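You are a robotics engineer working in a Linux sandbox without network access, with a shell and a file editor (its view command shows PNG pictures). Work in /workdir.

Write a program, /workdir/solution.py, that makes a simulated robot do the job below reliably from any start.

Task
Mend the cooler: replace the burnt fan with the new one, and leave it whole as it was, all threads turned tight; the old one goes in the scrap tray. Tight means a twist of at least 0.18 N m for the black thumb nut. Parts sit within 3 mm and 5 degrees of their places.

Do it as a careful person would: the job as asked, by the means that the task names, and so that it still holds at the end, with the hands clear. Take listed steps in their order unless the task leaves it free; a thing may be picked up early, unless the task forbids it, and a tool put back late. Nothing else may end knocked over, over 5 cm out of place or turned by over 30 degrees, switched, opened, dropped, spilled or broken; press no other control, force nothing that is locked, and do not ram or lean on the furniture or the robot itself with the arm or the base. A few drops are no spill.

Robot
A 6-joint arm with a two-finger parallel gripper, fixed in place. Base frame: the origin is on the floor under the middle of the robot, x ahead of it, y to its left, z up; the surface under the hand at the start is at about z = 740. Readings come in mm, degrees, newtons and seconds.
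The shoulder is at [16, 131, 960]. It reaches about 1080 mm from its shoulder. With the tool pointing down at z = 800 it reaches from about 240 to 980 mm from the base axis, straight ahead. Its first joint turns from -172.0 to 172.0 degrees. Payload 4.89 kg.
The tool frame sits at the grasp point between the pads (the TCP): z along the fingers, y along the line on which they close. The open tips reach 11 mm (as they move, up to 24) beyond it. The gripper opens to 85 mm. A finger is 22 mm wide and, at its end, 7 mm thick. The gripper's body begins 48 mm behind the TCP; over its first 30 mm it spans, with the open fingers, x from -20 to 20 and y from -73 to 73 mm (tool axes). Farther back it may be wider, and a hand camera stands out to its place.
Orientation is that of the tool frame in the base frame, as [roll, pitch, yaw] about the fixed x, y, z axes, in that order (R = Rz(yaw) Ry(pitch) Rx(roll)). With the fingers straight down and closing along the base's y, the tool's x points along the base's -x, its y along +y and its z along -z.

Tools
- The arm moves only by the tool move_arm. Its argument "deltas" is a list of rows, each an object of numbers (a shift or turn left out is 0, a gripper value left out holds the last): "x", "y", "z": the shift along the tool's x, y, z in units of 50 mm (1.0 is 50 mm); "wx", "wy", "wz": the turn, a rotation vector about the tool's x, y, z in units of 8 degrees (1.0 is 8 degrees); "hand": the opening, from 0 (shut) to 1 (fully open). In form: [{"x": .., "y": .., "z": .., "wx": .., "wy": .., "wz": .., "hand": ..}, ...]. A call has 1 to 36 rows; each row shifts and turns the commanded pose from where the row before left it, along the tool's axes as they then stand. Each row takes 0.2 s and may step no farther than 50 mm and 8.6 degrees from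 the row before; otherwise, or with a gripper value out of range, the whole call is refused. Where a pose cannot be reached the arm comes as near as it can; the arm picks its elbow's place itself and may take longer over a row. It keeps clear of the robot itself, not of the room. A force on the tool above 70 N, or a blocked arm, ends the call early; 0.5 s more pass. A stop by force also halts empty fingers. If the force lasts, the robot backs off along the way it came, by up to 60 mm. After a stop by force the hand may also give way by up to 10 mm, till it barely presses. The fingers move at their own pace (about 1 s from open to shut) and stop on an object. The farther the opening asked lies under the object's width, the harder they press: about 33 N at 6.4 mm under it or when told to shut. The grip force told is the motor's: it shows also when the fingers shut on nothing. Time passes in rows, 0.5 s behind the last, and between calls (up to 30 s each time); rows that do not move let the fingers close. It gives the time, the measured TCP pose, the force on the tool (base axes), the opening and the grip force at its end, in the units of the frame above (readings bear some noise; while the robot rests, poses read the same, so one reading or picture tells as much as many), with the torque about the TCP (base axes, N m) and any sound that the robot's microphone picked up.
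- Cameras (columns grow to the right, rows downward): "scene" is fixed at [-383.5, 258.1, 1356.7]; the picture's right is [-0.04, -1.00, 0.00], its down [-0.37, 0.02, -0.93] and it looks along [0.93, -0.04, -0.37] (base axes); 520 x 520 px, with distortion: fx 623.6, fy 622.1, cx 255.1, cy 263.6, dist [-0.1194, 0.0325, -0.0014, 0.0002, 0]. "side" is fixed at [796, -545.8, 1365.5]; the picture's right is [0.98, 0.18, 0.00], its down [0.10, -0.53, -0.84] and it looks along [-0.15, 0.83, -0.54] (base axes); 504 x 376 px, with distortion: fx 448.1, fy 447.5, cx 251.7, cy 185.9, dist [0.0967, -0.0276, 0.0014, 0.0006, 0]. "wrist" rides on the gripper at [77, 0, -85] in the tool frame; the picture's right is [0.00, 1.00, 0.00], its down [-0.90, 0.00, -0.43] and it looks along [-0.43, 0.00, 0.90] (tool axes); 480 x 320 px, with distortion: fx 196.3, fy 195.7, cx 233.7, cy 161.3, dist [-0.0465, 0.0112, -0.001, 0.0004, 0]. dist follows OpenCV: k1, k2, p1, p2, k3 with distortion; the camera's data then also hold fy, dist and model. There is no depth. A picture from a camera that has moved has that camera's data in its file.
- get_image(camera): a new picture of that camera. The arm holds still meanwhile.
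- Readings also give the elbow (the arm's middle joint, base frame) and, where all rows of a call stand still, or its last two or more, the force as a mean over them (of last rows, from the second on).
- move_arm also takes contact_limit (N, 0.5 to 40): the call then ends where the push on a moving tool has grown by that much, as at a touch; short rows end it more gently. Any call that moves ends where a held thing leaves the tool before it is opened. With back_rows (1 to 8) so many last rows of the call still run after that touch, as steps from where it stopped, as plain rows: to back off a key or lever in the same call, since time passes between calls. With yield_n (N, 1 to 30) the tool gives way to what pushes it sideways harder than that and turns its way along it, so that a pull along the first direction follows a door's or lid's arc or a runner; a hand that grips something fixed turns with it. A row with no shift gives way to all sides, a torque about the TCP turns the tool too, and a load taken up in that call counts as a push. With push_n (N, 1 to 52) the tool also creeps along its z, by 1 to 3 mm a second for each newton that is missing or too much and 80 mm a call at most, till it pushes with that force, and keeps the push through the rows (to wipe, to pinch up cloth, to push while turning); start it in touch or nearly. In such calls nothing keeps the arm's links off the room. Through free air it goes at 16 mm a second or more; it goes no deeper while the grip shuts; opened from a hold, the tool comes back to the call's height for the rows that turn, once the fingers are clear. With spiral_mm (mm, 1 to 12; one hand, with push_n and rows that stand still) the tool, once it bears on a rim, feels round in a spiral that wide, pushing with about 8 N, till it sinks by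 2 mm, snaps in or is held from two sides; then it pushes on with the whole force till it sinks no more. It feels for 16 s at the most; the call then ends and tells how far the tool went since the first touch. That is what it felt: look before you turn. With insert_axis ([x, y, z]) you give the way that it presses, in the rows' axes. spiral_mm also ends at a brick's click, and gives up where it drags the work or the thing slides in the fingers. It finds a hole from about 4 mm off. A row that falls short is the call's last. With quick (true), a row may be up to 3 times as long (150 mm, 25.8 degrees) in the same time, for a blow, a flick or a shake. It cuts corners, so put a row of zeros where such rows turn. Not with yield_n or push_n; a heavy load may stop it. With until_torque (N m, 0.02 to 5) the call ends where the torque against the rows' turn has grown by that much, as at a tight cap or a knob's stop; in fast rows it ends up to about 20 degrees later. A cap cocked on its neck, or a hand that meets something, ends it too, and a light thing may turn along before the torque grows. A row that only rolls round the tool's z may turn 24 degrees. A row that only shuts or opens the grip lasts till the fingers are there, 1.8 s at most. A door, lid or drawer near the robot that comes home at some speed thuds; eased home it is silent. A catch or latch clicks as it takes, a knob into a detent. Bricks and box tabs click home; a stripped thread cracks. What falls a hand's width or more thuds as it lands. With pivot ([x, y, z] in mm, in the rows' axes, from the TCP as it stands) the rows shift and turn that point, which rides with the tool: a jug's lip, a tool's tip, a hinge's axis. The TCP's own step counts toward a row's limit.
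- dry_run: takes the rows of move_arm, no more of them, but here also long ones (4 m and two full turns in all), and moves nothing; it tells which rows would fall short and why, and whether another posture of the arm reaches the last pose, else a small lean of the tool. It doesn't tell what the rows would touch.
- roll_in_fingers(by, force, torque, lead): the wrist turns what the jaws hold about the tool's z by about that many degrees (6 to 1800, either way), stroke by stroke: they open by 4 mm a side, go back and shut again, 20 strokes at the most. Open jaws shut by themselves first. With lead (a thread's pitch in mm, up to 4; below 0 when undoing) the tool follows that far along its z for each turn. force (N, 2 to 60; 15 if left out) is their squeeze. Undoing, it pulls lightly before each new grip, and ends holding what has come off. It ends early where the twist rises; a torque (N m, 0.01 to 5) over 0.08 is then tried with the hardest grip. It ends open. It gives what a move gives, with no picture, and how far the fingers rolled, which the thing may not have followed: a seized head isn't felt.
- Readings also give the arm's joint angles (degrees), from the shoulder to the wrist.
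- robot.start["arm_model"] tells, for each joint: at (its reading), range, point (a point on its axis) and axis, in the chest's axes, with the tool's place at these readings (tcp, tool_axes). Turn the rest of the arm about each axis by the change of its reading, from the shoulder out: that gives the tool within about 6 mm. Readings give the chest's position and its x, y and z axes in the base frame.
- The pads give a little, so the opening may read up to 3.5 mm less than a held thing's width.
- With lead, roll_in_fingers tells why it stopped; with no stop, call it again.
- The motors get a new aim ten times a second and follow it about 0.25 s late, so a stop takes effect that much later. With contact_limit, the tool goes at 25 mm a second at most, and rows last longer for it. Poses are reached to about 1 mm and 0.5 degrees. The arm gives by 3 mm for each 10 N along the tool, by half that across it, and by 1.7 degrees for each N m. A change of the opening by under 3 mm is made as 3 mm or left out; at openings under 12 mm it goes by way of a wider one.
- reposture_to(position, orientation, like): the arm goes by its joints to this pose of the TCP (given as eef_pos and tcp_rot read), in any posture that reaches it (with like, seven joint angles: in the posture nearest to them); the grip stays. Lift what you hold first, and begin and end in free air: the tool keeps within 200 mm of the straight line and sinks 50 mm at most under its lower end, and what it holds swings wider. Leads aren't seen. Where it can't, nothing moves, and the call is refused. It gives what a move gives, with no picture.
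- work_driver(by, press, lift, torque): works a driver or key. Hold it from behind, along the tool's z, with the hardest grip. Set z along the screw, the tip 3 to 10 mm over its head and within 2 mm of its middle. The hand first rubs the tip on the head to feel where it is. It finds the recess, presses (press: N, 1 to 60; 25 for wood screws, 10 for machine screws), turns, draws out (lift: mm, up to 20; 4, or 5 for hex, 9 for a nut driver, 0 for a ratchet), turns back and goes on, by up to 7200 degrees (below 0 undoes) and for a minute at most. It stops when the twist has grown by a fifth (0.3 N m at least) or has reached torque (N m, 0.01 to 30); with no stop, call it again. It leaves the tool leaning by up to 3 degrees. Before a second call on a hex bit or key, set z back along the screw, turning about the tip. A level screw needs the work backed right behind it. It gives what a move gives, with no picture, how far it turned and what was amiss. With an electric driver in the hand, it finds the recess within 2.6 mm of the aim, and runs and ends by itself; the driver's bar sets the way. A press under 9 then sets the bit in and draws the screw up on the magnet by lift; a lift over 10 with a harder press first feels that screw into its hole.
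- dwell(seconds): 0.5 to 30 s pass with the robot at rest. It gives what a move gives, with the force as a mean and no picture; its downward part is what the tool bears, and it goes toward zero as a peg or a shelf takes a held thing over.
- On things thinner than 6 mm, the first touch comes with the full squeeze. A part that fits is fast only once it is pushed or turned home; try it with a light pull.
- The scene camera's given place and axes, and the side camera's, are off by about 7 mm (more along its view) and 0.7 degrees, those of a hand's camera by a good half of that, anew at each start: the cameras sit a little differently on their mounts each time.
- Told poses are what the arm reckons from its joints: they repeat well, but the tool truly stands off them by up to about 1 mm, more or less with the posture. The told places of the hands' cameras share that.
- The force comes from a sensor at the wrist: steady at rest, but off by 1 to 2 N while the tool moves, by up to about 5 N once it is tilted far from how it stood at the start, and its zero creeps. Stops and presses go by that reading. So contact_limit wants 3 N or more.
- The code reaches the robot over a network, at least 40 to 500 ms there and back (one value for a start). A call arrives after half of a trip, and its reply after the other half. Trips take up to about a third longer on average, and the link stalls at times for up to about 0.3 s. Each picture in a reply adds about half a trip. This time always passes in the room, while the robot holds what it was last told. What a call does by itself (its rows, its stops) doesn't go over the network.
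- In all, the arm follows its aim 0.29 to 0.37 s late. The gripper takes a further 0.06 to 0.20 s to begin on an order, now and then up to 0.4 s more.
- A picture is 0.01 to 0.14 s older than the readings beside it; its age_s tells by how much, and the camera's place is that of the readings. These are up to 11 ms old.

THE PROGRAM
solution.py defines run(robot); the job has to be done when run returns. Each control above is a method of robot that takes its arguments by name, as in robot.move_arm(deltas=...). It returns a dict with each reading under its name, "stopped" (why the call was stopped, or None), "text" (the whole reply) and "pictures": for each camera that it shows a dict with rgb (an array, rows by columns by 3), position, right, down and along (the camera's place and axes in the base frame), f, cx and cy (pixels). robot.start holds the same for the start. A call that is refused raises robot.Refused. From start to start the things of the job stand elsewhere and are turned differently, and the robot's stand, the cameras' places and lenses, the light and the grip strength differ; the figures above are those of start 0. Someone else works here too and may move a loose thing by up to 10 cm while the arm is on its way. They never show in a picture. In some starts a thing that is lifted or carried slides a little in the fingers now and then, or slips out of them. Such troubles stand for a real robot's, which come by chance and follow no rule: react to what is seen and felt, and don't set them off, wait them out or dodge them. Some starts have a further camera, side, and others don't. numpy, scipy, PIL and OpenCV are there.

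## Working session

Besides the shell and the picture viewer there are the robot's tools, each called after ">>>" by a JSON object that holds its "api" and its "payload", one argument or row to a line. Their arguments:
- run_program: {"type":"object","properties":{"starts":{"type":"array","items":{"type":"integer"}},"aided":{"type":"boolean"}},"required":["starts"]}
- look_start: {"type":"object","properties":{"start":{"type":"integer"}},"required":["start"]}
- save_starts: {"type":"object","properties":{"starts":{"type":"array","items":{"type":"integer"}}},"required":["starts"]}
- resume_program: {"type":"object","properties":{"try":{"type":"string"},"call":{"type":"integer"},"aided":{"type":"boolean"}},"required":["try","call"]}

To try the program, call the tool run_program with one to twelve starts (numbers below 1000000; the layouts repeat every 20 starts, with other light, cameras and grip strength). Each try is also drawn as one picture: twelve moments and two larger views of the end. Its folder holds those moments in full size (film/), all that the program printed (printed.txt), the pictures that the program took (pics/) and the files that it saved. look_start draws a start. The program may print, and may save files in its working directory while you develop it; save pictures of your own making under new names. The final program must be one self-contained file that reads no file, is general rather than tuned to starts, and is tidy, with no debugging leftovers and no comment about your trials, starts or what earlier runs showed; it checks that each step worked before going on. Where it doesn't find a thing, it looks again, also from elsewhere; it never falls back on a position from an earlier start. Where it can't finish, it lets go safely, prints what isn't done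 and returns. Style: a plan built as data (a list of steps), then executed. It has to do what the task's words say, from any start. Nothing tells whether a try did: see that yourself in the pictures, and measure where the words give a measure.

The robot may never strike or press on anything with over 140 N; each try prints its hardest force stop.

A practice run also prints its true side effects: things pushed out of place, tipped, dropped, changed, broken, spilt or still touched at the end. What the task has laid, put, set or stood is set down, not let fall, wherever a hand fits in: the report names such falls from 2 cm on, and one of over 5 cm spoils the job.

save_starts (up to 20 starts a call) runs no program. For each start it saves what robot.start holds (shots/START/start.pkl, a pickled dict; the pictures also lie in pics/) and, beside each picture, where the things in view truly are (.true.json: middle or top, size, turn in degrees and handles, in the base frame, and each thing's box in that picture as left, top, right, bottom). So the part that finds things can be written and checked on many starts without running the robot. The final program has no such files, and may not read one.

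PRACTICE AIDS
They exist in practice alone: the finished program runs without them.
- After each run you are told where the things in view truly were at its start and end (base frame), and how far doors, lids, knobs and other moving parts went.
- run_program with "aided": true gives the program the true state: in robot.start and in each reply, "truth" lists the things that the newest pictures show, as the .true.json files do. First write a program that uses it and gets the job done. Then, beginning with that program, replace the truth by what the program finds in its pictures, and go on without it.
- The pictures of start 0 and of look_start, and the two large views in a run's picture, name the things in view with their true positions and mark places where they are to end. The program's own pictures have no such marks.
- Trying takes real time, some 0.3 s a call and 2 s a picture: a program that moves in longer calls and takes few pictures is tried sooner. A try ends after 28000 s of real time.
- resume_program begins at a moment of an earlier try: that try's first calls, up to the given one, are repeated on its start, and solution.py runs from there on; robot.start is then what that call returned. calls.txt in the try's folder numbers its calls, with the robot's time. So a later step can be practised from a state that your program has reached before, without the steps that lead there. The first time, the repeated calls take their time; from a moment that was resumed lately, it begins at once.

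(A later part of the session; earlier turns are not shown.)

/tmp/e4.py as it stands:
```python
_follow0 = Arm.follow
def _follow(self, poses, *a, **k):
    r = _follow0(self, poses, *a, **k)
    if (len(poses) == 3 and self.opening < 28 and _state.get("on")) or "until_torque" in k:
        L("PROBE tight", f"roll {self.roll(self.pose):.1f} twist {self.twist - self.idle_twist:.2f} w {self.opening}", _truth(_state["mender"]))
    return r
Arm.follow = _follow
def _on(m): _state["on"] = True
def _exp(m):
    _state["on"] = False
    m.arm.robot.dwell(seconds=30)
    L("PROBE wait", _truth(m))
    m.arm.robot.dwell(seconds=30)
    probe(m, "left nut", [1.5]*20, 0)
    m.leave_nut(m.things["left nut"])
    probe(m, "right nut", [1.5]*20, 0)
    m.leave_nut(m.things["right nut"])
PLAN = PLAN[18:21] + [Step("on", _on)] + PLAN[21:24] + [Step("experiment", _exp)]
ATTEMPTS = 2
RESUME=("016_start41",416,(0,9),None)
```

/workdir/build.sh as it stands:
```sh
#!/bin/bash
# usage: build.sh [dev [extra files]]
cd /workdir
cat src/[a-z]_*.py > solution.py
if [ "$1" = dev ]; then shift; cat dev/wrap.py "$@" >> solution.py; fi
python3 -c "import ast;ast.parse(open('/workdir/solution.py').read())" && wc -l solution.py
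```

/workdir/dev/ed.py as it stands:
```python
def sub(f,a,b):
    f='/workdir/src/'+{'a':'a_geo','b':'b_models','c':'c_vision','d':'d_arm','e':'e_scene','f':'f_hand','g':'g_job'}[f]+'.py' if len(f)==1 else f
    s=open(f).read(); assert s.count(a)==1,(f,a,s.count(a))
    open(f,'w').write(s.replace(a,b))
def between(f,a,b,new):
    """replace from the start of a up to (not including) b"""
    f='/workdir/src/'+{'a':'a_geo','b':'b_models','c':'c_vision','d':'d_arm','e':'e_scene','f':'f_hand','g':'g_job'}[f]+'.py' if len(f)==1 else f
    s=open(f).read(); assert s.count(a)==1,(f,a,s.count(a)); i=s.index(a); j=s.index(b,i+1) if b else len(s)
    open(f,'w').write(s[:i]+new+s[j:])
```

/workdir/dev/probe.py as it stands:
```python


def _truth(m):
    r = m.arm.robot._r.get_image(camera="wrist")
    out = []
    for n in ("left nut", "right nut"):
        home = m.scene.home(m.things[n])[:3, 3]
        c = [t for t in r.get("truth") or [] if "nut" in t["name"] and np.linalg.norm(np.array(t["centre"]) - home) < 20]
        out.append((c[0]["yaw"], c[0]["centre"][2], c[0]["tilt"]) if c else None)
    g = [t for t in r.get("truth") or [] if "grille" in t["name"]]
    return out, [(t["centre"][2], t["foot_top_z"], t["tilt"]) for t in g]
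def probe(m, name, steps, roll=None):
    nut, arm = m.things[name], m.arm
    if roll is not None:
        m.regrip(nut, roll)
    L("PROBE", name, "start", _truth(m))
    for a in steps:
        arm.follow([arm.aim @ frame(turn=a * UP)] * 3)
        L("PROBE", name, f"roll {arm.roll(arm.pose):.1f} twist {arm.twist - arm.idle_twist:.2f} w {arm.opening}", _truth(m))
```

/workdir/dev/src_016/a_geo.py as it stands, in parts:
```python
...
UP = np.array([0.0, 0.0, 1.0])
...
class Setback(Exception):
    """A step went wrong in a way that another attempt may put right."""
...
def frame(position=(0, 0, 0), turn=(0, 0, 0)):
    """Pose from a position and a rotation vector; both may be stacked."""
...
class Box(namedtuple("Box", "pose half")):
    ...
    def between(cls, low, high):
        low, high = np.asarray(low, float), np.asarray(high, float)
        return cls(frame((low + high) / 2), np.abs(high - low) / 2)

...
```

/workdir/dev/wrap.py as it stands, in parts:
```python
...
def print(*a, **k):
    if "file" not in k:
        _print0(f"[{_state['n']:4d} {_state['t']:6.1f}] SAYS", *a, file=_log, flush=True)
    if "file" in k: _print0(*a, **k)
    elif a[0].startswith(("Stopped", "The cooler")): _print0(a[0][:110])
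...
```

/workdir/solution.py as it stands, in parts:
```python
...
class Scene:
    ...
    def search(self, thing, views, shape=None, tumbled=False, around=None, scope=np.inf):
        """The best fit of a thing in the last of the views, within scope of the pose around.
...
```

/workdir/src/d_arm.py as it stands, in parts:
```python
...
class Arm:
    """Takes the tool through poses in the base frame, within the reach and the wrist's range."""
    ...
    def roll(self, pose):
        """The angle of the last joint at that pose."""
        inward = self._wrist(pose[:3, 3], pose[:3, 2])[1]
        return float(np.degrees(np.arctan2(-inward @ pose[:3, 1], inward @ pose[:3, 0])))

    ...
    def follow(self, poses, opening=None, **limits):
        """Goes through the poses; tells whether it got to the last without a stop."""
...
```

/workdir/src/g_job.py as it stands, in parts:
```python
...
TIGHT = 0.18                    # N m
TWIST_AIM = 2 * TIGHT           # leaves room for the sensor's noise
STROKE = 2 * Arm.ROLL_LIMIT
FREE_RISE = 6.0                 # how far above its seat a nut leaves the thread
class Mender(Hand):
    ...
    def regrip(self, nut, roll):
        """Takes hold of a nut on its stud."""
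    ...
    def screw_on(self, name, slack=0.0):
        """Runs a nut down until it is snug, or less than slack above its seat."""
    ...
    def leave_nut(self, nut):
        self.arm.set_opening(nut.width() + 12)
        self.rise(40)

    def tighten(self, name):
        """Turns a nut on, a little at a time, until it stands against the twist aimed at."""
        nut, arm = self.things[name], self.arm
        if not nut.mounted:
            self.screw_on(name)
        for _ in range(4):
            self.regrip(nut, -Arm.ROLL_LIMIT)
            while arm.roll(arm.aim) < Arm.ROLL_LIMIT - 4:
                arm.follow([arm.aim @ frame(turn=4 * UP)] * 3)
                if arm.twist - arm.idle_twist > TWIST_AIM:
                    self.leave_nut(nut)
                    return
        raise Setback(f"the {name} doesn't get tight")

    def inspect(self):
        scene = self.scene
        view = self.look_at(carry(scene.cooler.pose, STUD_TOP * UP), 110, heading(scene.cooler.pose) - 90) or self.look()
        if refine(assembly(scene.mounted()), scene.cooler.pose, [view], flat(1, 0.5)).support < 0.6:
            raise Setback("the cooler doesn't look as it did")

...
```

```bash
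cd /workdir && python3 - <<'E'
exec(open('/workdir/dev/ed.py').read())
sub('g','''TWIST_AIM = 2 * TIGHT           # leaves room for the sensor's noise
''','''FIRM = 1.5 * TIGHT              # single readings scatter, so only those over this count
''')
between('g','    def tighten(self, name):','    def inspect(self):','''    def tighten(self, name):
        """Turns a nut on, a little at a time, until enough readings show that it stands against a firm twist."""
        nut, arm, twists = self.things[name], self.arm, []
        if not nut.mounted:
            self.screw_on(name)
        for _ in range(4):
            self.regrip(nut, -Arm.ROLL_LIMIT)
            while arm.roll(arm.aim) < Arm.ROLL_LIMIT - 4:
                arm.follow([arm.aim @ frame(turn=4 * UP)] * 3)
                twists.append(arm.twist - arm.idle_twist)
                firm = [twist for twist in twists if twist > FIRM]
                if sum(firm) - len(firm) * FIRM > 0.3:
                    self.leave_nut(nut)
                    print(f"The {name} stands against {np.mean(firm[-3:]):.2f} N m.")
                    return
        raise Setback(f"the {name} doesn't get tight")

''')
E
grep -n -A22 "def tighten" src/g_job.py; cat src/a_geo.py
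```

```text
300:    def tighten(self, name):
301-        """Turns a nut on, a little at a time, until enough readings show that it stands against a firm twist."""
302-        nut, arm, twists = self.things[name], self.arm, []
303-        if not nut.mounted:
304-            self.screw_on(name)
305-        for _ in range(4):
306-            self.regrip(nut, -Arm.ROLL_LIMIT)
307-            while arm.roll(arm.aim) < Arm.ROLL_LIMIT - 4:
308-                arm.follow([arm.aim @ frame(turn=4 * UP)] * 3)
309-                twists.append(arm.twist - arm.idle_twist)
310-                firm = [twist for twist in twists if twist > FIRM]
311-                if sum(firm) - len(firm) * FIRM > 0.3:
312-                    self.leave_nut(nut)
313-                    print(f"The {name} stands against {np.mean(firm[-3:]):.2f} N m.")
314-                    return
315-        raise Setback(f"the {name} doesn't get tight")
316-
317-    def inspect(self):
318-        scene = self.scene
319-        view = self.look_at(carry(scene.cooler.pose, STUD_TOP * UP), 110, heading(scene.cooler.pose) - 90) or self.look()
320-        if refine(assembly(scene.mounted()), scene.cooler.pose, [view], flat(1, 0.5)).support < 0.6:
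321-            raise Setback("the cooler doesn't look as it did")
322-
"""Mend the cooler: strip it, swap the burnt fan for the new one and build it up again.

Every thing is found by fitting its model to pictures of the hand camera, which is first
calibrated on the cooler itself. Lengths are in mm, angles in degrees, poses are 4x4 matrices.
"""
import contextlib
import copy
import itertools
from collections import namedtuple
from dataclasses import dataclass

import cv2
import numpy as np
from scipy.spatial.transform import Rotation

cv2.setNumThreads(1)

UP = np.array([0.0, 0.0, 1.0])
BENCH_Z = 740.0         # nominal height of the bench; the true one is felt for


class Setback(Exception):
    """A step went wrong in a way that another attempt may put right."""


class GiveUp(Exception):
    """The job can't be finished."""


# ---------------------------------------------------------------------------- geometry

def frame(position=(0, 0, 0), turn=(0, 0, 0)):
    """Pose from a position and a rotation vector; both may be stacked."""
    position, turn = np.broadcast_arrays(np.asarray(position, float), np.asarray(turn, float))
    pose = np.zeros(position.shape[:-1] + (4, 4))
    pose[..., :3, :3] = Rotation.from_rotvec(turn.copy(), degrees=True).as_matrix()
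    pose[..., :3, 3] = position
    pose[..., 3, 3] = 1
    return pose


def nudged(pose, steps):
    """The pose moved by six numbers in base axes: a shift, and a turn about its own origin."""
    steps = np.asarray(steps, float)
    result = frame(turn=steps.reshape(-1, 6)[:, 3:]).reshape(steps.shape[:-1] + (4, 4)) @ pose
    result[..., :3, 3] = pose[..., :3, 3] + steps[..., :3]
    return result


def freedom(shifts, turns, axes=np.eye(3)):
    """The steps, one to a row, by which a pose is uncertain along and about the given axes."""
    rows = np.diag(np.r_[shifts, turns]) @ np.kron(np.eye(2), axes[:3, :3].T)
    return rows[rows.any(1)]


def flat(shift, turn):
    """The freedom of a thing that lies on something level."""
    return freedom((shift, shift, 0), (0, 0, turn))


def inverse(pose):
    return np.linalg.inv(pose)


def carry(pose, points):
    return points @ pose[:3, :3].T + pose[:3, 3]


def shifted(pose, shift):
    return frame(shift) @ pose


def at_level(pose, z):
    return shifted(pose, (z - pose[2, 3]) * UP)


def turned(pose, turn):
    return nudged(pose, np.r_[0, 0, 0, turn])


def turn_between(a, b):
    """Rotation vector, in base axes, that takes orientation a to orientation b."""
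    return Rotation.from_matrix(b[:3, :3] @ a[:3, :3].T).as_rotvec(degrees=True)


def rotation_onto(a, b):
    """Rotation vector that takes direction a onto direction b."""
    return unit(np.cross(a, b)) * np.degrees(np.arccos(np.clip(a @ b, -1, 1)))


def angle_between(a, b):
    return float(np.linalg.norm(turn_between(a, b)))


def distance(a, b):
    return float(np.linalg.norm(a[:3, 3] - b[:3, 3]))


def heading(pose):
    return float(np.degrees(np.arctan2(pose[1, 0], pose[0, 0])))


def tilt(pose):
    return float(np.degrees(np.arccos(np.clip(pose[2, 2], -1, 1))))


def unit(vectors):
    return vectors / np.maximum(np.linalg.norm(vectors, axis=-1, keepdims=True), 1e-9)


def pointing_down(position, yaw):
    """Tool pose with the fingers straight down and the camera side toward yaw."""
    return frame(position, yaw * UP) @ frame(turn=(180, 0, 0))


def ramp(values, low, high):
    return np.clip((values - low) / (high - low), 0, 1)


class Box(namedtuple("Box", "pose half")):
    @classmethod
    def between(cls, low, high):
        low, high = np.asarray(low, float), np.asarray(high, float)
        return cls(frame((low + high) / 2), np.abs(high - low) / 2)

    def at(self, pose):
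        return Box(pose @ self.pose, self.half)

    def local(self, points):
        return (points - self.pose[:3, 3]) @ self.pose[:3, :3]

    def nearest(self, point):
        return carry(self.pose, np.clip(self.local(point), -self.half, self.half))

    def corners(self):
        return carry(self.pose, np.array(list(itertools.product((-1, 1), repeat=3))) * self.half)

    def skin(self, spacing):
        """Points all over the surface."""
        ticks = [np.linspace(-h, h, int(np.ceil(2 * h / spacing)) + 1) for h in self.half]
        grid = np.stack(np.meshgrid(*ticks), -1).reshape(-1, 3)
        return carry(self.pose, grid[(np.abs(grid) >= self.half - 1e-6).any(1)])

    def gap(self, points):
        """Signed distance of the points from the surface."""
        beyond = np.abs(self.local(points)) - self.half
        return np.linalg.norm(np.maximum(beyond, 0), axis=-1) + np.minimum(beyond.max(-1), 0)

    def hides(self, points, eye):
        start = self.local(points)
        ray = self.local(eye) - start
        ray[np.abs(ray) < 1e-9] = 1e-9
        half = self.half - 0.3
        first, second = (-half - start) / ray, (half - start) / ray
        enter, leave = np.minimum(first, second).max(1), np.maximum(first, second).min(1)
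        return (enter < leave) & (leave > 0) & (enter < 1)
```

```bash
cd /workdir && cat src/c_vision.py src/e_scene.py
```

```text
# ---------------------------------------------------------------------------- pictures

MAT_RGB = np.float32([100, 140, 109])
EDGE_BINS = 8

Fit = namedtuple("Fit", "pose support fill seen")


class Mount:
    """How the hand camera sits on the tool: as told, and the calibrated correction to that."""

    def __init__(self, picture, tool):
        camera = frame(picture["position"])
        camera[:3, :3] = Rotation.from_matrix(np.transpose([picture["right"], picture["down"], picture["along"]])).as_matrix()
        self.told = inverse(tool) @ camera
        self.correction = frame()
        self.slack = 7.0        # how far off the camera may still be


class View:
    """An undistorted, white-balanced picture of the hand camera with its colour and edge maps."""

    def __init__(self, picture, mount, tool, opening):
        self.mount, self.tool = mount, tool
        self.focal = np.array([picture["f"], picture.get("fy", picture["f"])])
        self.centre = np.array([picture["cx"], picture["cy"]])
        self.height, self.width = picture["rgb"].shape[:2]
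        lens = np.array([[self.focal[0], 0, self.centre[0]], [0, self.focal[1], self.centre[1]], [0, 0, 1]])
        maps = cv2.initUndistortRectifyMap(lens, np.float64(picture.get("dist", np.zeros(5))), None, lens,
                                           (self.width, self.height), cv2.CV_32FC1)
        image = cv2.remap(np.float32(picture["rgb"]), *maps, cv2.INTER_CUBIC, borderMode=cv2.BORDER_REPLICATE)
        self.image = cv2.GaussianBlur(self._balance(image), (0, 0), 0.7)
        self.clear = ~self.cover([Box(self.tool @ box.pose, box.half + mount.slack) for box in finger_boxes(opening)], 2)
        self.clear[:2] = self.clear[-2:] = self.clear[:, :2] = self.clear[:, -2:] = False
        self.colours = self._classify()
        self.ridges = self._ridges()

    @staticmethod
    def _balance(image):
        pixels = image[::3, ::3].reshape(-1, 3)
        mat = pixels[(pixels[:, 1] > 1.15 * pixels[:, 0]) & (pixels[:, 1] > 1.08 * pixels[:, 2]) & (pixels[:, 1] > 45)]
        if len(mat) < 300:
            return image
        return image * MAT_RGB / np.median(mat[mat[:, 1] >= np.percentile(mat[:, 1], 30)], 0)

    def _classify(self):
        r, g, b = cv2.split(self.image)
        level = (r + g + b) / 3
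        scale, light = level + 18, level / MAT_RGB.mean()
        redness = (r - np.maximum(g, b)) / scale
        grey = 1 - ramp((np.maximum(np.maximum(r, g), b) - np.minimum(np.minimum(r, g), b)) / scale, 0.15, 0.25)
        maps = {"mat": ramp((g - np.maximum(r, b)) / scale, 0.08, 0.16) * ramp(light, 0.2, 0.35),
                "dark": np.maximum(grey * (1 - ramp(light, 0.7, 1.0)), 1 - ramp(light, 0.2, 0.35)),
                "metal": grey * ramp(light, 0.35, 0.55),
                "grey": grey,
                "white": grey * ramp(light, 0.8, 1.1),
                "blue": ramp((b - np.maximum(r, g)) / scale, 0.15, 0.35),
                "yellow": ramp((np.minimum(r, g) - b) / scale, 0.25, 0.45) * (1 - ramp(redness, 0.33, 0.43)),
                "red": ramp(redness, 0.6, 0.9)}
        maps["brown"] = ramp(redness, 0.08, 0.18) * (1 - maps["red"]) * (1 - maps["yellow"])
        maps["brass"] = np.clip(1 - maps["mat"] - maps["dark"] - maps["blue"] - maps["red"], 0, 1)
        return np.float16([maps[name] for name in COLOURS])

    def gradients(self):
        return [cv2.Sobel(self.image, cv2.CV_32F, *order, scale=1 / 8) for order in ((1, 0), (0, 1))]

    def _ridges(self):
        """For each direction, how much more of an edge runs that way here than round about."""
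        gx, gy = self.gradients()
        xx, xy, yy = (gx * gx).sum(2), (gx * gy).sum(2), (gy * gy).sum(2)
        ridges = []
        for angle in np.arange(EDGE_BINS) * np.pi / EDGE_BINS:
            c, s = float(np.cos(angle)), float(np.sin(angle))
            across = np.maximum(s * s * xx - 2 * s * c * xy + c * c * yy, 0)
            strength = np.tanh(np.sqrt(across) / 12) * (across / (xx + yy + 1e-3)) ** 2
            ridges.append((cv2.GaussianBlur(strength, (0, 0), 1) - cv2.blur(strength, (13, 13))) * self.clear)
        return np.float16(ridges)

    def camera(self):
        return self.tool @ self.mount.told @ self.mount.correction

    def pixels(self, local):
        """Picture positions of points given in the camera's frame."""
        return local[..., :2] / np.maximum(local[..., 2:], 5) * self.focal.astype(local.dtype) + self.centre.astype(local.dtype)

    def project(self, points):
        return self.pixels(carry(inverse(self.camera()), points))

    def cells(self, pixels):
        """Row and column indices; what lies outside the picture falls on its blind border."""
        return (np.clip(pixels[..., 1] + 0.5, 0, self.height - 1).astype(int),
                np.clip(pixels[..., 0] + 0.5, 0, self.width - 1).astype(int))

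    def at_height(self, pixels, z):
        """Where the rays through the pixels come down to height z."""
        camera = self.camera()
        rays = np.c_[(pixels - self.centre) / self.focal, np.ones(len(pixels))] @ camera[:3, :3].T
        return camera[:3, 3] + rays * ((z - camera[2, 3]) / np.minimum(rays[:, 2], -0.05))[:, None]

    def cover(self, boxes, margin):
        """The pixels that the boxes cover."""
        mask = np.zeros((self.height, self.width), np.uint8)
        for box in boxes:
            local = carry(inverse(self.camera()), box.skin(max(box.half)))
            outline = self.pixels(local[local[:, 2] > 10])
            if len(outline) > 2:
                cv2.fillConvexPoly(mask, cv2.convexHull(np.int32(np.round(outline))), 1)
        return cv2.dilate(mask, np.ones((2 * margin + 1, 2 * margin + 1), np.uint8)) > 0

    def surroundings(self, box, screens):
        """The shares of the pixels round the box that show the mat, and the mat or one of the screens."""
        ring = self.cover([box], 6) & ~self.cover([box], 1) & self.clear
        mat = np.float32(self.colours[MAT][ring])
        return np.sum([mat, np.maximum(mat, self.cover(screens, 4)[ring])], 1) / max(len(mat), 1)

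    def bench(self):
        """The pixels within the outline of the mat."""
        mat = cv2.morphologyEx(np.uint8(self.colours[MAT] > 0.5), cv2.MORPH_OPEN, np.ones((5, 5), np.uint8))
        mask = np.zeros_like(mat)
        mat[self.image.mean(2) < 0.55 * MAT_RGB.mean()] = 0
        if mat.any():
            cv2.fillConvexPoly(mask, cv2.convexHull(cv2.findNonZero(mat)), 1)
        return mask > 0


# ---------------------------------------------------------------------------- fitting models to pictures

class Evidence:
    """Rates poses of a shape by its colours and edges, and by the mat around it, in some views.

    A colour says nothing behind a screen, or where one of the known things shows the same colour.
    """
    ALIKE = ({"dark", "metal", "grey", "white"}, {"brown", "dark"})

    def __init__(self, shape, views, known=(), screens=(), bench_only=False):
        self.views, self.spacing = views, shape.spacing
        self.patches = self._thin(shape.patches, 6, 220)
        self.edges = self._thin(shape.edges, 12, 260)
        self.votes = []
        for view in views:
            votes = (2 * view.colours - 1) * (view.clear & ~view.cover(screens, 0))
            off_bench = ~view.bench() if bench_only else False
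            for colour in np.unique(self.patches[:, 7]).astype(int):
                alike = {COLOURS[colour]}.union(*(group for group in self.ALIKE if COLOURS[colour] in group))
                boxes = [box for thing in known for box, shown in zip(thing.boxes(), thing.shape.colours) if shown in alike]
                mute = view.cover(boxes, 2) | off_bench
                votes[colour][mute] = np.minimum(votes[colour][mute], 0)
            self.votes.append(votes)

    @staticmethod
    def _thin(rows, weight_column, count):
        kept = np.float32(rows[np.random.default_rng(0).permutation(len(rows))[:count]])
        kept[:, weight_column] *= len(rows) / len(kept)
        return kept

    def __call__(self, poses):
        return np.concatenate([self._rate(poses[i:i + 300]) for i in range(0, len(poses), 300)])

    def _rate(self, poses):
        patches, edges, total = self.patches, self.edges, np.zeros(len(poses))
        outward = 0.6 * self.spacing * (edges[:, 6:9] + edges[:, 9:12])
        for view, votes in zip(self.views, self.votes):
            local = np.float32(inverse(view.camera()) @ poses)
            axes, origins = local[:, :3, :3].transpose(0, 2, 1), local[:, None, :3, 3]
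            eyes = -np.einsum("hij,hj->hi", axes, origins[:, 0])

            def facing(rows, column):
                normals = rows[:, column:column + 3]
                return eyes @ normals.T - (rows[:, :3] * normals).sum(1)

            points = patches[:, :3] @ axes + origins
            area = patches[:, 6] * np.maximum(facing(patches, 3), 0) / np.linalg.norm(points, axis=2)
            total += (area * votes[(patches[:, 7].astype(int), *view.cells(view.pixels(points)))]).sum(1)

            points = edges[:, :3] @ axes + origins
            pixels = view.pixels(points)
            run = view.pixels(points + edges[:, 3:6] @ axes) - pixels
            direction = np.round(np.arctan2(run[..., 1], run[..., 0]) * EDGE_BINS / np.pi).astype(int) % EDGE_BINS
            faces = facing(edges, 6) > 0, facing(edges, 9) > 0
            ridge = edge_shows(*faces, edges) * view.ridges[(direction, *view.cells(pixels))]
            outside, inside = (votes[MAT][view.cells(view.pixels(points + side * outward @ axes))] for side in (1, -1))
            contrast = (faces[0] ^ faces[1]) * np.maximum(outside, 0) * np.maximum(-inside, 0)
            total += self.spacing * (2.0 * ridge + 1.5 * contrast) @ edges[:, 12]
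        return total

    def seeds(self, turns, levels, may_lie, rng):
        """Poses, so turned and with their origins at those levels, that put a patch on a pixel of its colour.

        Every blob of that colour gets the same share of them, however large it is.
        """
        view, colours = self.views[-1], self.patches[:, 7].astype(int)
        colour = np.bincount(colours, self.patches[:, 6]).argmax()
        pixels = np.stack(np.meshgrid(np.arange(view.width), np.arange(view.height)), -1).reshape(-1, 2)
        allowed = may_lie(view.at_height(pixels, levels.mean())).reshape(view.height, view.width) & view.clear
        _, blobs = cv2.connectedComponents(np.uint8(allowed & (self.votes[-1][colour] > 0.3)))
        muted = allowed & (self.votes[-1][colour] == 0)
        weights = ((blobs > 0) / np.maximum(np.bincount(blobs.ravel()), 120)[blobs] + muted / (muted.sum() + 120) + 1e-12).ravel()
        pixels = rng.choice(pixels, len(turns), p=weights / weights.sum())
        patches = np.einsum("hij,hj->hi", turns[:, :3, :3], rng.choice(self.patches[colours == colour, :3], len(turns)))
        return frame(view.at_height(pixels, levels + patches[:, 2]) - patches) @ turns


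def edge_shows(first_face, second_face, edges):
    return (first_face ^ second_face) | (first_face & second_face & (edges[:, 13] > 0))


def evolve(evidence, seeds, spread, rng, families=6, rounds=8):
    """Improves the best distinct seeds by random steps of shrinking spread; best first."""
    parents = []
    for seed in seeds[np.argsort(-evidence(seeds))[:200]]:
        if len(parents) < families and all(distance(seed, other) > 2 * np.abs(spread[:, :3]).max()
                                           or angle_between(seed, other) > 25 for other in parents):
            parents.append(seed)
    parents = np.array(parents)
    for scale in np.geomspace(1, 0.12, rounds):
        steps = rng.normal(size=(len(parents), 90, len(spread))) * rng.uniform(0.3, 1, (len(parents), 90, 1))
        steps[:, 0] = 0
        children = nudged(parents[:, None], scale * steps @ spread)
        scores = evidence(children.reshape(-1, 4, 4)).reshape(len(parents), -1)
        parents = children[np.arange(len(parents)), scores.argmax(1)]
    return parents[np.argsort(-scores.max(1))]


Match = namedtuple("Match", "view points normals targets found")


def match_edges(view, gradients, shape, pose, reach, screens=()):
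    """For each visible edge sample, the nearest clear edge of the picture within reach pixels."""
    eye = view.camera()[:3, 3]
    edges = shape.exposed(pose, view).edges
    sight = carry(inverse(pose), eye) - edges[:, :3]
    edges = edges[edge_shows((sight * edges[:, 6:9]).sum(1) > 0, (sight * edges[:, 9:12]).sum(1) > 0, edges)]
    points = carry(pose, edges[:, :3])
    pixels = view.project(points)
    run = view.project(points + edges[:, 3:6] @ pose[:3, :3].T) - pixels
    lengths = np.linalg.norm(run, axis=1)
    visible = view.clear[view.cells(pixels)] & (lengths > 0.35 * np.median(lengths))
    for box in screens:
        visible &= ~box.hides(points, eye)
    if not visible.any():
        return Match(view, np.zeros((0, 3)), np.zeros((0, 2)), np.zeros(0), np.zeros(0, bool))
    pixels, normals = pixels[visible], unit(run[visible, ::-1] * (1, -1))
    offsets = np.arange(-reach - 0.5, reach + 0.51, 0.5)
    probes = np.float32(pixels[:, None] + offsets[:, None] * normals[:, None])
    gx, gy = (cv2.remap(image, probes, None, cv2.INTER_CUBIC) for image in gradients)
    across = np.linalg.norm(gx * normals[:, None, :1] + gy * normals[:, None, 1:], axis=2)
    along = np.linalg.norm(gx * normals[:, None, 1:] - gy * normals[:, None, :1], axis=2)
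    before, here, after = across[:, :-2], across[:, 1:-1], across[:, 2:]
    peaks = (here >= before) & (here > after) & (here > 2.5) & (here > 1.5 * along[:, 1:-1])
    merit = peaks * np.sqrt(np.minimum(here, 40)) * np.exp(-0.5 * (offsets[1:-1] / (0.7 * reach)) ** 2)
    best = np.arange(len(pixels)), merit.argmax(1)
    fine = 0.25 * (before[best] - after[best]) / np.minimum(before[best] - 2 * here[best] + after[best], -1e-6)
    targets = (pixels * normals).sum(1) + offsets[1:-1][best[1]] + np.clip(fine, -0.25, 0.25)
    return Match(view, edges[visible, :3], normals, targets, merit[best] > 0)


def misfits(matches, pose):
    """Pixel distances of the matched edges from the model's."""
    return np.concatenate([np.where(match.found, (match.view.project(carry(pose, match.points)) * match.normals).sum(1)
                                    - match.targets, 99) for match in matches])


def solve(errors, values, tolerance):
    """Robust least squares for values that are expected to be about 1 in size."""
    now, identity = errors(values), np.eye(len(values))
    slopes = np.transpose([(errors(values + step) - now) / 0.01 for step in 0.01 * identity])
    for _ in range(6):
        weights = (np.abs(now) < 50) / (1 + (now / tolerance) ** 2) ** 2
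        values = values - np.linalg.solve(slopes.T @ (slopes * weights[:, None]) + identity,
                                          slopes.T @ (weights * now) + values)
        now = errors(values)
    return values


def refine(shape, guess, views, spread, screens=(), reaches=(3, 2, 1.5)):
    """Snaps the model's edges to those of the pictures, and tells how well it then fits."""
    gradients = [view.gradients() for view in views]
    pose, values = guess, np.zeros(len(spread))
    for reach in reaches:
        matches = [match_edges(view, slopes, shape, pose, reach, screens) for view, slopes in zip(views, gradients)]
        values = solve(lambda steps: misfits(matches, nudged(guess, steps @ spread)), values, reach / 2)
        pose = nudged(guess, values @ spread)
    errors = np.abs(misfits(matches, pose))
    support = float(np.mean(errors < 0.8)) if len(errors) > 10 else 0.0
    return Fit(pose, support, *colour_fill(shape, pose, views, screens))


def track(shape, guess, views, spread, rng, screens=()):
    """Fits a shape that lies within about spread of the guess."""
    evidence = Evidence(shape.exposed(guess, views[-1]), views, screens=screens)
    seeds = nudged(guess, np.vstack([np.zeros(len(spread)), rng.normal(size=(500, len(spread)))]) @ spread)
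    return refine(shape, evolve(evidence, seeds, spread / 2, rng, families=3)[0], views, spread, screens)


def colour_fill(shape, pose, views, screens=()):
    """The share of the visible surface that has its colour, and the best share in view."""
    right = total = seen = 0.0
    for view in views:
        eye, patches = view.camera()[:3, 3], shape.exposed(pose, view).patches
        points, normals = carry(pose, patches[:, :3]), patches[:, 3:6] @ pose[:3, :3].T
        area = patches[:, 6] * np.maximum((unit(eye - points) * normals).sum(1), 0)
        cells = view.cells(view.project(points))
        visible = view.clear[cells]
        for box in screens:
            visible &= ~box.hides(points, eye)
        right += (area * visible * view.colours[(patches[:, 7].astype(int), *cells)]).sum()
        total += (area * visible).sum()
        seen = max(seen, (area * visible).sum() / area.sum())
    return float(right / max(total, 1e-6)), float(seen)


def calibrate(shape, guess, views, rng):
    """Fits the camera's mount and the shape's place on the bench to views from all round."""
    mount, gradients = views[0].mount, [view.gradients() for view in views]
    poses = [track(shape, guess, [view], freedom((6, 6, 5), (0.3, 0.3, 1)), rng).pose for view in views]

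    def errors(steps):
        mount.correction = frame(3 * steps[:3], 0.25 * steps[3:6])
        return misfits(matches, nudged(guess, steps[6:] @ flat(20, 5)))

    values = np.zeros(9)
    for tolerances in ((40, 4, 1.5), (1,), (0.6,)):
        matches = [match_edges(view, slopes, shape, pose, 2) for view, slopes, pose in zip(views, gradients, poses)]
        for tolerance in tolerances:
            values = solve(errors, values, tolerance)
        poses = [nudged(guess, values[6:] @ flat(20, 5))] * len(views)
    mount.slack = 0.5
    return refine(shape, poses[0], views, flat(2, 1), reaches=(1.5,))


# ---------------------------------------------------------------------------- what is where

NO_FIT = Fit(None, 0.0, 0.0, 0.0)
WORKSPACE = Box.between((-450, -380, -500), (450, 120, 500))     # in the cooler's frame, clear of the walls


def merit(fit):
    return fit.support * fit.fill * min(1, 1.6 * fit.seen)


def sure_of(thing, fit):
    return thing.bears_out(fit) and fit.support > 0.72


class Scene:
    """The things on the bench as far as they have been seen, and the room between them."""
    CELLS = np.stack(np.meshgrid(np.arange(100.0, 1100, 10), np.arange(-800.0, 800, 10), indexing="ij"), -1)

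    def __init__(self):
        self.things = make_things()
        self.cooler, self.tray = self.things["cooler"], self.things["tray"]
        self.bench = BENCH_Z
        self.mat = np.zeros(self.CELLS.shape[:2], bool)
        self.rng = np.random.default_rng(0)

    def known(self, *ignored):
        return [thing for thing in self.things.values() if thing.pose is not None and thing not in ignored]

    def obstacles(self, *ignored):
        return [box for thing in self.known(*ignored) for box in thing.boxes()]

    def mounted(self):
        return [thing for thing in self.things.values() if thing.mounted]

    def home(self, thing):
        return self.cooler.pose @ thing.home

    def put_cooler(self, pose):
        for thing in self.mounted():
            thing.pose = at_level(pose, self.bench) @ thing.home

    def at_home(self, thing, pose):
        home = self.home(thing)
        return distance(pose, home) < 2.5 and angle_between(thing.nearest_variant(pose, home), home) < 4

    def over_cooler(self, points):
        return (np.abs(carry(inverse(self.cooler.pose), points)[..., :2]) < (105, 40)).all(-1)

    def in_tray(self, pose):
        return self.tray.pose is not None and (np.abs(carry(inverse(self.tray.pose), pose[:3, 3])) < (46, 46, 25)).all()

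    def floor(self, thing, pose):
        return self.bench + TRAY_FLOOR * (thing is not self.tray and self.in_tray(pose))

    def resting(self, thing, pose):
        """The pose squared up with the floor under it, or None if the thing doesn't lie flat there."""
        axis = np.abs(pose[2, :3]).argmax()
        normal = pose[:3, axis] * np.sign(pose[2, axis])
        level = turned(pose, rotation_onto(normal, UP))
        drop = thing.shape.foot(level) - self.floor(thing, pose)
        squared = shifted(level, -drop * UP)
        if abs(drop) > 6 or np.abs(carry(level - pose, thing.shape.corners)[:, 2]).max() > 4.5:
            return None
        propped = thing.kind is PLATE and self.clearance(thing.shape.boxes, [shifted(squared, 3 * UP)], [thing])[0] < -1
        return None if propped else squared

    def on_stud(self, thing, pose):
        if thing.kind is not NUT:
            return False
        shift = (pose - self.home(thing))[:3, 3]
        return np.hypot(*shift[:2]) < 3 and -3 < shift[2] < 9 and tilt(pose) < 12

    def note(self, thing, pose):
        """Notes where a thing lies: with its y as level as its symmetry allows, or else the way round it was."""
        if abs(pose[2, 2]) < 0.7:
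            pose = min(thing.variants(pose), key=lambda variant: abs(variant[2, 1]))
        elif thing.last is not None:
            pose = thing.nearest_variant(pose, thing.last)
        thing.mounted = self.on_stud(thing, pose)
        squared = at_level(self.home(thing), pose[2, 3]) if thing.mounted else self.resting(thing, pose)
        sunk = max(0, self.floor(thing, pose) - thing.shape.foot(pose))
        thing.pose = thing.last = shifted(pose, sunk * UP) if squared is None else squared

    def chart(self, view):
        """Notes where the view shows bare mat."""
        cells = view.cells(view.project(np.insert(self.CELLS, 2, self.bench, -1)))
        self.mat |= (view.clear & view.bench() & (view.colours[MAT] > 0.5))[cells]

    def clearance(self, boxes, poses, ignored=(), spacing=7.0):
        """How near boxes that ride on the poses come to the things (up to 40), and to the bench."""
        skin = np.vstack([box.skin(max(spacing, box.half.min() / 2)) for box in boxes])
        points = np.vstack([carry(pose, skin) for pose in poses])
        gap = 40.0
        for box in self.obstacles(*ignored):
            gap = box.gap(points[points[:, 2] < box.corners()[:, 2].max() + gap]).min(initial=gap)
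        return float(gap), float(points[:, 2].min() - self.bench)

    def free_spots(self, thing):
        """Level poses on bare mat before the cooler with room for the thing, the best first."""
        points = np.insert(self.CELLS, 2, self.bench + 5, -1)
        free = self.mat.copy()
        for box in self.obstacles(thing):
            free &= box.gap(points) > 28
        offsets = np.stack(np.meshgrid(np.arange(-450.0, 451, 10), np.arange(-340.0, -99, 10)), -1).reshape(-1, 2)
        outline = Box(frame(), thing.shape.half() * (1, 1, 0) + (4, 4, 0)).skin(15)
        for offset in offsets[np.argsort(np.linalg.norm(offsets - thing.aside, axis=1))]:
            spot = self.cooler.pose @ frame((*offset, 0))
            cells = np.round((carry(spot, outline)[:, :2] - self.CELLS[0, 0]) / 10).astype(int)
            if (cells >= 0).all() and (cells < free.shape).all() and free[tuple(cells.T)].all():
                yield spot

    def tray_spots(self):
        offsets = sorted(itertools.product((0, -13, 13, -26, 26), repeat=2), key=lambda offset: np.hypot(*offset))
        return [at_level(self.tray.pose, self.bench + TRAY_FLOOR) @ frame((*offset, 0)) for offset in offsets]

    def rests(self, thing, shape, tumbled):
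        """The ways a thing can lie: turned so, with its foot between two heights, and leaning by so much."""
        floors = [(self.bench, self.bench, 0)]
        if tumbled:
            top = max(part.pose[2, 3] + part.shape.half()[2] for part in self.mounted() if part.kind in (PLATE, FAN))
            floors += [(self.bench, self.bench + 25, 14), (top, self.bench + STUD_TOP if thing.kind is PLATE else top, 10)]
        for rest, (low, high, lean) in itertools.product(thing.kind.rests if tumbled else [UPRIGHT], floors):
            turn = frame(turn=rest)
            yield turn, low - shape.foot(turn), high - shape.foot(turn), lean

    def could_lie(self, thing, pose):
        """Whether something bears the thing there, and no other thing takes up that room."""
        twins = [other for other in self.known(thing) if other.kind is thing.kind is not PLATE]
        return (all(distance(pose, twin.pose) > 15 for twin in twins)
                and abs(min(self.clearance(thing.shape.boxes, [pose], [thing]))) < 6)

    def search(self, thing, views, shape=None, tumbled=False, around=None, scope=np.inf):
        """The best fit of a thing in the last of the views, within scope of the pose around.

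        A thing that may have tumbled is sought on all its sides, leaning, on the cooler and in its own place.
        """
        def may_lie(points):
            near = np.linalg.norm(points[..., :2] - (0 if around is None else around[:2, 3]), axis=-1) < scope
            borne = (points[..., 2] < self.bench + STUD_TOP / 2) | self.over_cooler(points) if tumbled else True
            return near & borne & (thing.kind is FIXTURE or WORKSPACE.at(self.cooler.pose).gap(points) < 100)

        shape, screens, rng = shape or thing.shape, self.obstacles(thing), self.rng
        evidence, size = Evidence(shape, views, self.known(thing), bench_only=True), float(shape.half().max())
        shift, turn, guesses = 4 + size / 10, min(14, 4 + 300 / size), []
        for rest, low, high, lean in self.rests(thing, shape, tumbled):
            turns = frame(turn=rng.normal(size=(3000, 3)) * (lean, lean, 0)) @ frame(turn=rng.uniform(0, 360, (3000, 1)) * UP)
            seeds = evidence.seeds(turns @ rest, rng.uniform(low, high, 3000), may_lie, rng)
            spread = freedom((shift, shift, 0.5 * lean + views[-1].mount.slack / 2), (lean, lean, turn))
            guesses += [(pose, spread / 2, 0.08 * (lean > 0)) for pose in evolve(evidence, seeds, spread, rng)[:3]]
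        if tumbled:
            guesses.append((shifted(self.home(thing), 3 * UP), freedom((1, 1, 3), (1, 1, 1)), 0))
        rated = [(0.0, -1, NO_FIT)]
        for guess, spread, doubt in guesses:
            fit = track(shape, guess, views, spread, rng, screens)
            if thing.kind is FIXTURE:
                rated.append((merit(fit), len(rated), fit))
            elif may_lie(fit.pose[:3, 3]) and self.could_lie(thing, fit.pose):
                mat, explained = np.min([view.surroundings(Box(fit.pose, shape.half()), screens) for view in views], 0)
                fit = fit._replace(fill=fit.fill * ramp(explained, 0.5, 0.85))
                rated.append((merit(fit) * (0.65 + 0.35 * mat) - doubt, len(rated), fit))
        return max(rated)[-1]

    def review(self, fallen, views):
        """Notes afresh the loose parts that a falling one may have knocked."""
        for thing in self.known(fallen):
            if not thing.mounted and thing.kind is not FIXTURE and distance(thing.pose, fallen.pose) < 150:
                fit = self.search(thing, views, around=thing.pose, scope=120)
                if sure_of(thing, fit):
                    self.note(thing, fit.pose)

    def ways_out(self, thing):
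        """Shifts along the bench that give a hemmed-in thing more room, the best first."""
        def room(shift):
            return self.clearance(thing.shape.boxes, [shifted(thing.pose, shift)], [thing])[0]

        centre, workspace, now = thing.pose[:3, 3], WORKSPACE.at(self.cooler.pose), room(0 * UP)
        shifts = [length * np.r_[way, 0] for length in (30, 60, 100) for way in circle(1)
                  if thing.shape.foot(thing.pose) < self.bench + 25]
        shifts = [shift for shift in shifts if workspace.gap(centre + shift) < max(-20, workspace.gap(centre))
                  and room(shift) > now + 8 and all(room(share * shift) > now - 1 for share in (0.15, 0.3, 0.5, 0.75))]
        return sorted(shifts, key=lambda shift: np.linalg.norm(shift) / 20 - min(room(shift), 32))
```

```bash
cd /workdir && ./build.sh && python3 - <<'E'
import ast,re,collections
src=open('solution.py').read(); tree=ast.parse(src)
names=collections.Counter(re.findall(r'[A-Za-z_]\w*',src))
for n in ast.walk(tree):
    if isinstance(n,(ast.FunctionDef,ast.ClassDef)) and names[n.name]<2: print('unused def',n.name)
    if isinstance(n,ast.Assign):
        for t in n.targets:
            for x in ast.walk(t):
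                nm=getattr(x,'id',None) or getattr(x,'attr',None)
                if nm and names[nm]<2: print('unused',nm,n.lineno)
    if isinstance(n,(ast.Import,ast.ImportFrom)):
        for a in n.names:
            if names[a.asname or a.name]<2: print('unused import',a.name)
for f in ast.walk(tree):
    if isinstance(f,ast.FunctionDef):
        st=collections.Counter(x.id for x in ast.walk(f) if isinstance(x,ast.Name) and isinstance(x.ctx,ast.Load))
        for x in ast.walk(f):
            if isinstance(x,ast.Name) and isinstance(x.ctx,ast.Store) and not st[x.id] and x.id!='_': print('unused local',f.name,x.id)
        for a in f.args.args:
            if not st[a.arg] and a.arg not in('self','cls'): print('unused arg',f.name,a.arg)
print(max(map(len,src.splitlines())), sum(len(l)>125 for l in src.splitlines()))
print([l for l in src.splitlines() if re.search(r'truth|open\(|pickle|start \d|trial|debug',l)])
E
./build.sh dev dev/probe.py dev/resume.py /tmp/e4.py
```

```text
1807 solution.py
unused def __call__
133 11
[]
2009 solution.py
```

>>> {"api": "resume_program", "payload": {
  "try": "016_start41",
  "call": 416,
  "aided": true
}}

```text
start 41: the program ran to its end; ended at 1276 s after 357 calls; force stops 0; side effects: none; picture: runs/026_start41/film.png
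truly, at the start (base frame, mm): fan middle [630.0, -106.0, 800.0], turned -90.0 degrees; fan middle [644.0, -333.0, 754.0], turned -99.0 degrees; fan middle [630.0, -194.0, 800.0], turned -90.0 degrees; blue fan frame middle [630.0, -150.0, 819.0], turned -90.0 degrees; yellow filter cassette middle [630.0, -150.0, 830.0], turned -90.0 degrees; fan grille middle [630.0, -150.0, 840.0], turned -90.0 degrees; black thumb nut middle [630.0, -68.0, 853.0], turned -90.0 degrees; black thumb nut middle [630.0, -232.0, 853.0], turned -90.0 degrees; burnt fan middle [630.0, -150.0, 800.0], turned -90.0 degrees; scrap tray top [702.0, -451.0, 744.0], turned 106.0 degrees; scrap tray middle [702.0, -451.0, 755.0], turned 106.0 degrees
truly, at the end (base frame, mm): fan middle [630.0, -106.0, 800.0], turned -90.0 degrees; fan middle [630.0, -150.0, 800.0], turned 0.0 degrees; fan middle [630.0, -194.0, 800.0], turned -90.0 degrees; blue fan frame middle [631.0, -151.0, 819.0], turned -90.0 degrees; yellow filter cassette middle [631.0, -151.0, 830.0], turned -90.0 degrees; fan grille middle [630.0, -150.0, 840.0], turned -90.0 degrees; black thumb nut middle [630.0, -68.0, 854.0], turned -57.0 degrees; black thumb nut middle [630.0, -232.0, 853.0], turned -126.0 degrees; burnt fan middle [703.0, -450.0, 758.0], turned -75.0 degrees; scrap tray top [702.0, -451.0, 744.0], turned 106.0 degrees; leaflet middle [876.0, -125.0, 873.0], turned -85.0 degrees; scrap tray middle [702.0, -451.0, 755.0], turned 106.0 degrees
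t=1275.4 calls=264
```

```bash
cd /workdir && grep -E "PROBE|heard|SAYS|STEP" runs/026_start41/log.txt | cut -c7-135 | sed -e 's/, \[(840.0.*//' -e 's/PROBE//' -e 's/\.0, 0)/)/g' | awk '/STEP on/,0' | cut -c9-
```

```text
STEP on cpu 4 rss 119
STEP tighten the right nut cpu 4 rss 119
 tight roll -162.6 twist 0.01 w 25.2 ([(30.0, 854), (-85.0, 853)]
 tight roll -158.2 twist -0.02 w 24.8 ([(30.0, 854), (-85.0, 853)]
 tight roll -154.5 twist 0.04 w 24.4 ([(30.0, 854), (-85.0, 853)]
 tight roll -150.7 twist 0.15 w 24.0 ([(30.0, 854), (-87.0, 853)]
 tight roll -146.8 twist 0.17 w 24.0 ([(30.0, 854), (-91.0, 853)]
 tight roll -142.8 twist 0.22 w 24.0 ([(30.0, 854), (-94.0, 853)]
 tight roll -138.9 twist 0.20 w 24.0 ([(30.0, 854), (-98.0, 853)]
 tight roll -134.7 twist 0.24 w 24.0 ([(30.0, 854), (-102.0, 853)]
 tight roll -131.0 twist 0.24 w 24.0 ([(30.0, 854), (-105.0, 853)]
 tight roll -127.1 twist 0.28 w 24.0 ([(30.0, 854), (-109.0, 853)]
 tight roll -123.0 twist 0.23 w 24.0 ([(30.0, 854), (-113.0, 853)]
 tight roll -119.2 twist 0.41 w 24.0 ([(30.0, 854), (-117.0, 853)]
 tight roll -115.1 twist 0.38 w 24.4 ([(30.0, 854), (-120.0, 853)]
 tight roll -111.3 twist 0.39 w 24.4 ([(30.0, 854), (-124.0, 853)]
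SAYS The right nut stands against 0.39 N m.
STEP tighten the left nut cpu 4 rss 119
 tight roll -162.5 twist 0.12 w 24.0 ([(28.0, 854), (-124.0, 853)]
 tight roll -158.6 twist 0.17 w 24.0 ([(25.0, 854), (-124.0, 853)]
 tight roll -154.9 twist 0.20 w 24.0 ([(21.0, 854), (-124.0, 853)]
 tight roll -151.0 twist 0.18 w 24.0 ([(17.0, 854), (-124.0, 853)]
 tight roll -147.0 twist 0.16 w 24.0 ([(14.0, 854), (-124.0, 853)]
 tight roll -143.0 twist 0.20 w 24.0 ([(10.0, 854), (-124.0, 853)]
 tight roll -138.9 twist 0.24 w 24.0 ([(6.0, 854), (-124.0, 853)]
 tight roll -134.7 twist 0.17 w 24.0 ([(2.0, 854), (-124.0, 853)]
 tight roll -130.8 twist 0.25 w 24.0 ([(-2.0, 854), (-124.0, 853)]
 tight roll -126.8 twist 0.17 w 24.0 ([(-6.0, 854), (-124.0, 853)]
 tight roll -123.1 twist 0.28 w 24.0 ([(-10.0, 854), (-124.0, 853)]
 tight roll -118.8 twist 0.33 w 24.0 ([(-14.0, 854), (-124.0, 853)]
 tight roll -115.1 twist 0.25 w 24.0 ([(-17.0, 854), (-124.0, 853)]
 tight roll -111.2 twist 0.22 w 24.0 ([(-21.0, 854), (-124.0, 853)]
 tight roll -107.1 twist 0.35 w 24.0 ([(-25.0, 854), (-124.0, 853)]
 tight roll -103.2 twist 0.31 w 24.0 ([(-29.0, 854), (-124.0, 853)]
 tight roll -99.0 twist 0.35 w 24.0 ([(-33.0, 854), (-124.0, 853)]
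 tight roll -95.3 twist 0.34 w 24.0 ([(-36.0, 854), (-124.0, 853)]
SAYS The left nut stands against 0.33 N m.
STEP check that the right nut is still tight cpu 4 rss 119
 tight roll -162.0 twist -0.20 w 24.4 ([(-36.0, 854), (-124.0, 853)]
 tight roll -158.9 twist 0.24 w 24.0 ([(-36.0, 854), (-124.0, 853)]
 tight roll -155.3 twist 0.54 w 24.4 ([(-36.0, 854), (-124.0, 853)]
 tight roll -151.2 twist 0.43 w 24.8 ([(-36.0, 854), (-125.0, 853)]
SAYS The right nut stands against 0.49 N m.
STEP experiment cpu 4 rss 119
 wait ([(-36.0, 854), (-125.0, 853)]
 left nut start ([(-36.0, 854), (-125.0, 853)]
 left nut roll 0.7 twist 0.30 w 24.8 ([(-37.0, 854), (-125.0, 853)]
 left nut roll 2.3 twist 0.36 w 24.8 ([(-39.0, 854), (-125.0, 853)]
 left nut roll 3.6 twist 0.44 w 24.8 ([(-40.0, 854), (-125.0, 853)]
 left nut roll 5.3 twist 0.38 w 24.8 ([(-41.0, 854), (-125.0, 853)]
 left nut roll 6.8 twist 0.39 w 24.8 ([(-43.0, 854), (-125.0, 853)]
 left nut roll 8.1 twist 0.43 w 24.8 ([(-44.0, 854), (-125.0, 853)]
 left nut roll 9.7 twist 0.32 w 24.8 ([(-45.0, 854), (-125.0, 853)]
 left nut roll 11.4 twist 0.30 w 25.2 ([(-47.0, 854), (-125.0, 853)]
 left nut roll 12.4 twist 0.39 w 25.2 ([(-47.0, 854), (-125.0, 853)]
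 left nut roll 14.1 twist 0.38 w 25.2 ([(-49.0, 854), (-125.0, 853)]
 left nut roll 15.6 twist 0.39 w 25.2 ([(-50.0, 854), (-125.0, 853)]
 left nut roll 17.2 twist 0.29 w 25.2 ([(-51.0, 854), (-125.0, 853)]
 left nut roll 18.8 twist 0.34 w 25.2 ([(-52.0, 854), (-125.0, 853)]
 left nut roll 20.3 twist 0.25 w 25.2 ([(-53.0, 854), (-125.0, 853)]
 left nut roll 21.9 twist 0.36 w 25.2 ([(-53.0, 854), (-125.0, 853)]
 left nut roll 23.4 twist 0.16 w 25.6 ([(-54.0, 854), (-125.0, 853)]
 left nut roll 24.4 twist 0.39 w 25.6 ([(-55.0, 854), (-125.0, 853)]
 left nut roll 26.1 twist 0.29 w 25.6 ([(-56.0, 854), (-125.0, 853)]
 left nut roll 27.9 twist 0.25 w 25.6 ([(-56.0, 854), (-125.0, 853)]
 left nut roll 29.0 twist 0.31 w 25.6 ([(-57.0, 854), (-125.0, 853)]
 right nut start ([(-57.0, 854), (-125.0, 853)]
 right nut roll 0.9 twist 0.20 w 26.0 ([(-57.0, 854), (-125.0, 853)]
 right nut roll 2.7 twist 0.25 w 26.0 ([(-57.0, 854), (-125.0, 853)]
 right nut roll 4.0 twist 0.12 w 26.0 ([(-57.0, 854), (-125.0, 853)]
 right nut roll 5.4 twist 0.17 w 25.6 ([(-57.0, 854), (-125.0, 853)]
 right nut roll 7.1 twist 0.09 w 25.6 ([(-57.0, 854), (-125.0, 853)]
 right nut roll 8.5 twist 0.08 w 25.6 ([(-57.0, 854), (-125.0, 853)]
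 right nut roll 10.0 twist -0.02 w 25.6 ([(-57.0, 854), (-125.0, 853)]
 right nut roll 11.7 twist 0.04 w 25.2 ([(-57.0, 854), (-125.0, 853)]
 right nut roll 13.3 twist 0.08 w 25.2 ([(-57.0, 854), (-125.0, 853)]
 right nut roll 14.9 twist 0.04 w 24.8 ([(-57.0, 854), (-125.0, 853)]
 right nut roll 16.1 twist -0.08 w 24.8 ([(-57.0, 854), (-125.0, 853)]
 right nut roll 17.8 twist -0.13 w 24.4 ([(-57.0, 854), (-124.0, 853)]
 right nut roll 19.3 twist -0.12 w 24.4 ([(-57.0, 854), (-124.0, 853)]
 right nut roll 20.8 twist 0.11 w 24.0 ([(-57.0, 854), (-124.0, 853)]
 right nut roll 21.7 twist 0.24 w 24.0 ([(-57.0, 854), (-124.0, 853)]
 right nut roll 23.0 twist 0.38 w 24.0 ([(-57.0, 854), (-125.0, 853)]
 right nut roll 24.4 twist 0.34 w 24.0 ([(-57.0, 854), (-125.0, 853)]
 right nut roll 25.8 twist 0.47 w 24.4 ([(-57.0, 854), (-125.0, 853)]
 right nut roll 27.3 twist 0.58 w 24.4 ([(-57.0, 854), (-126.0, 853)]
 right nut roll 28.8 twist 0.49 w 24.8 ([(-57.0, 854), (-126.0, 853)]
```

```bash
cd /workdir && ./build.sh && rm -rf dev/src_027 && cp -r src dev/src_027 && md5sum solution.py
```

```text
1807 solution.py
e4771dd09ff045ffe599eea7f5358be5  solution.py
```

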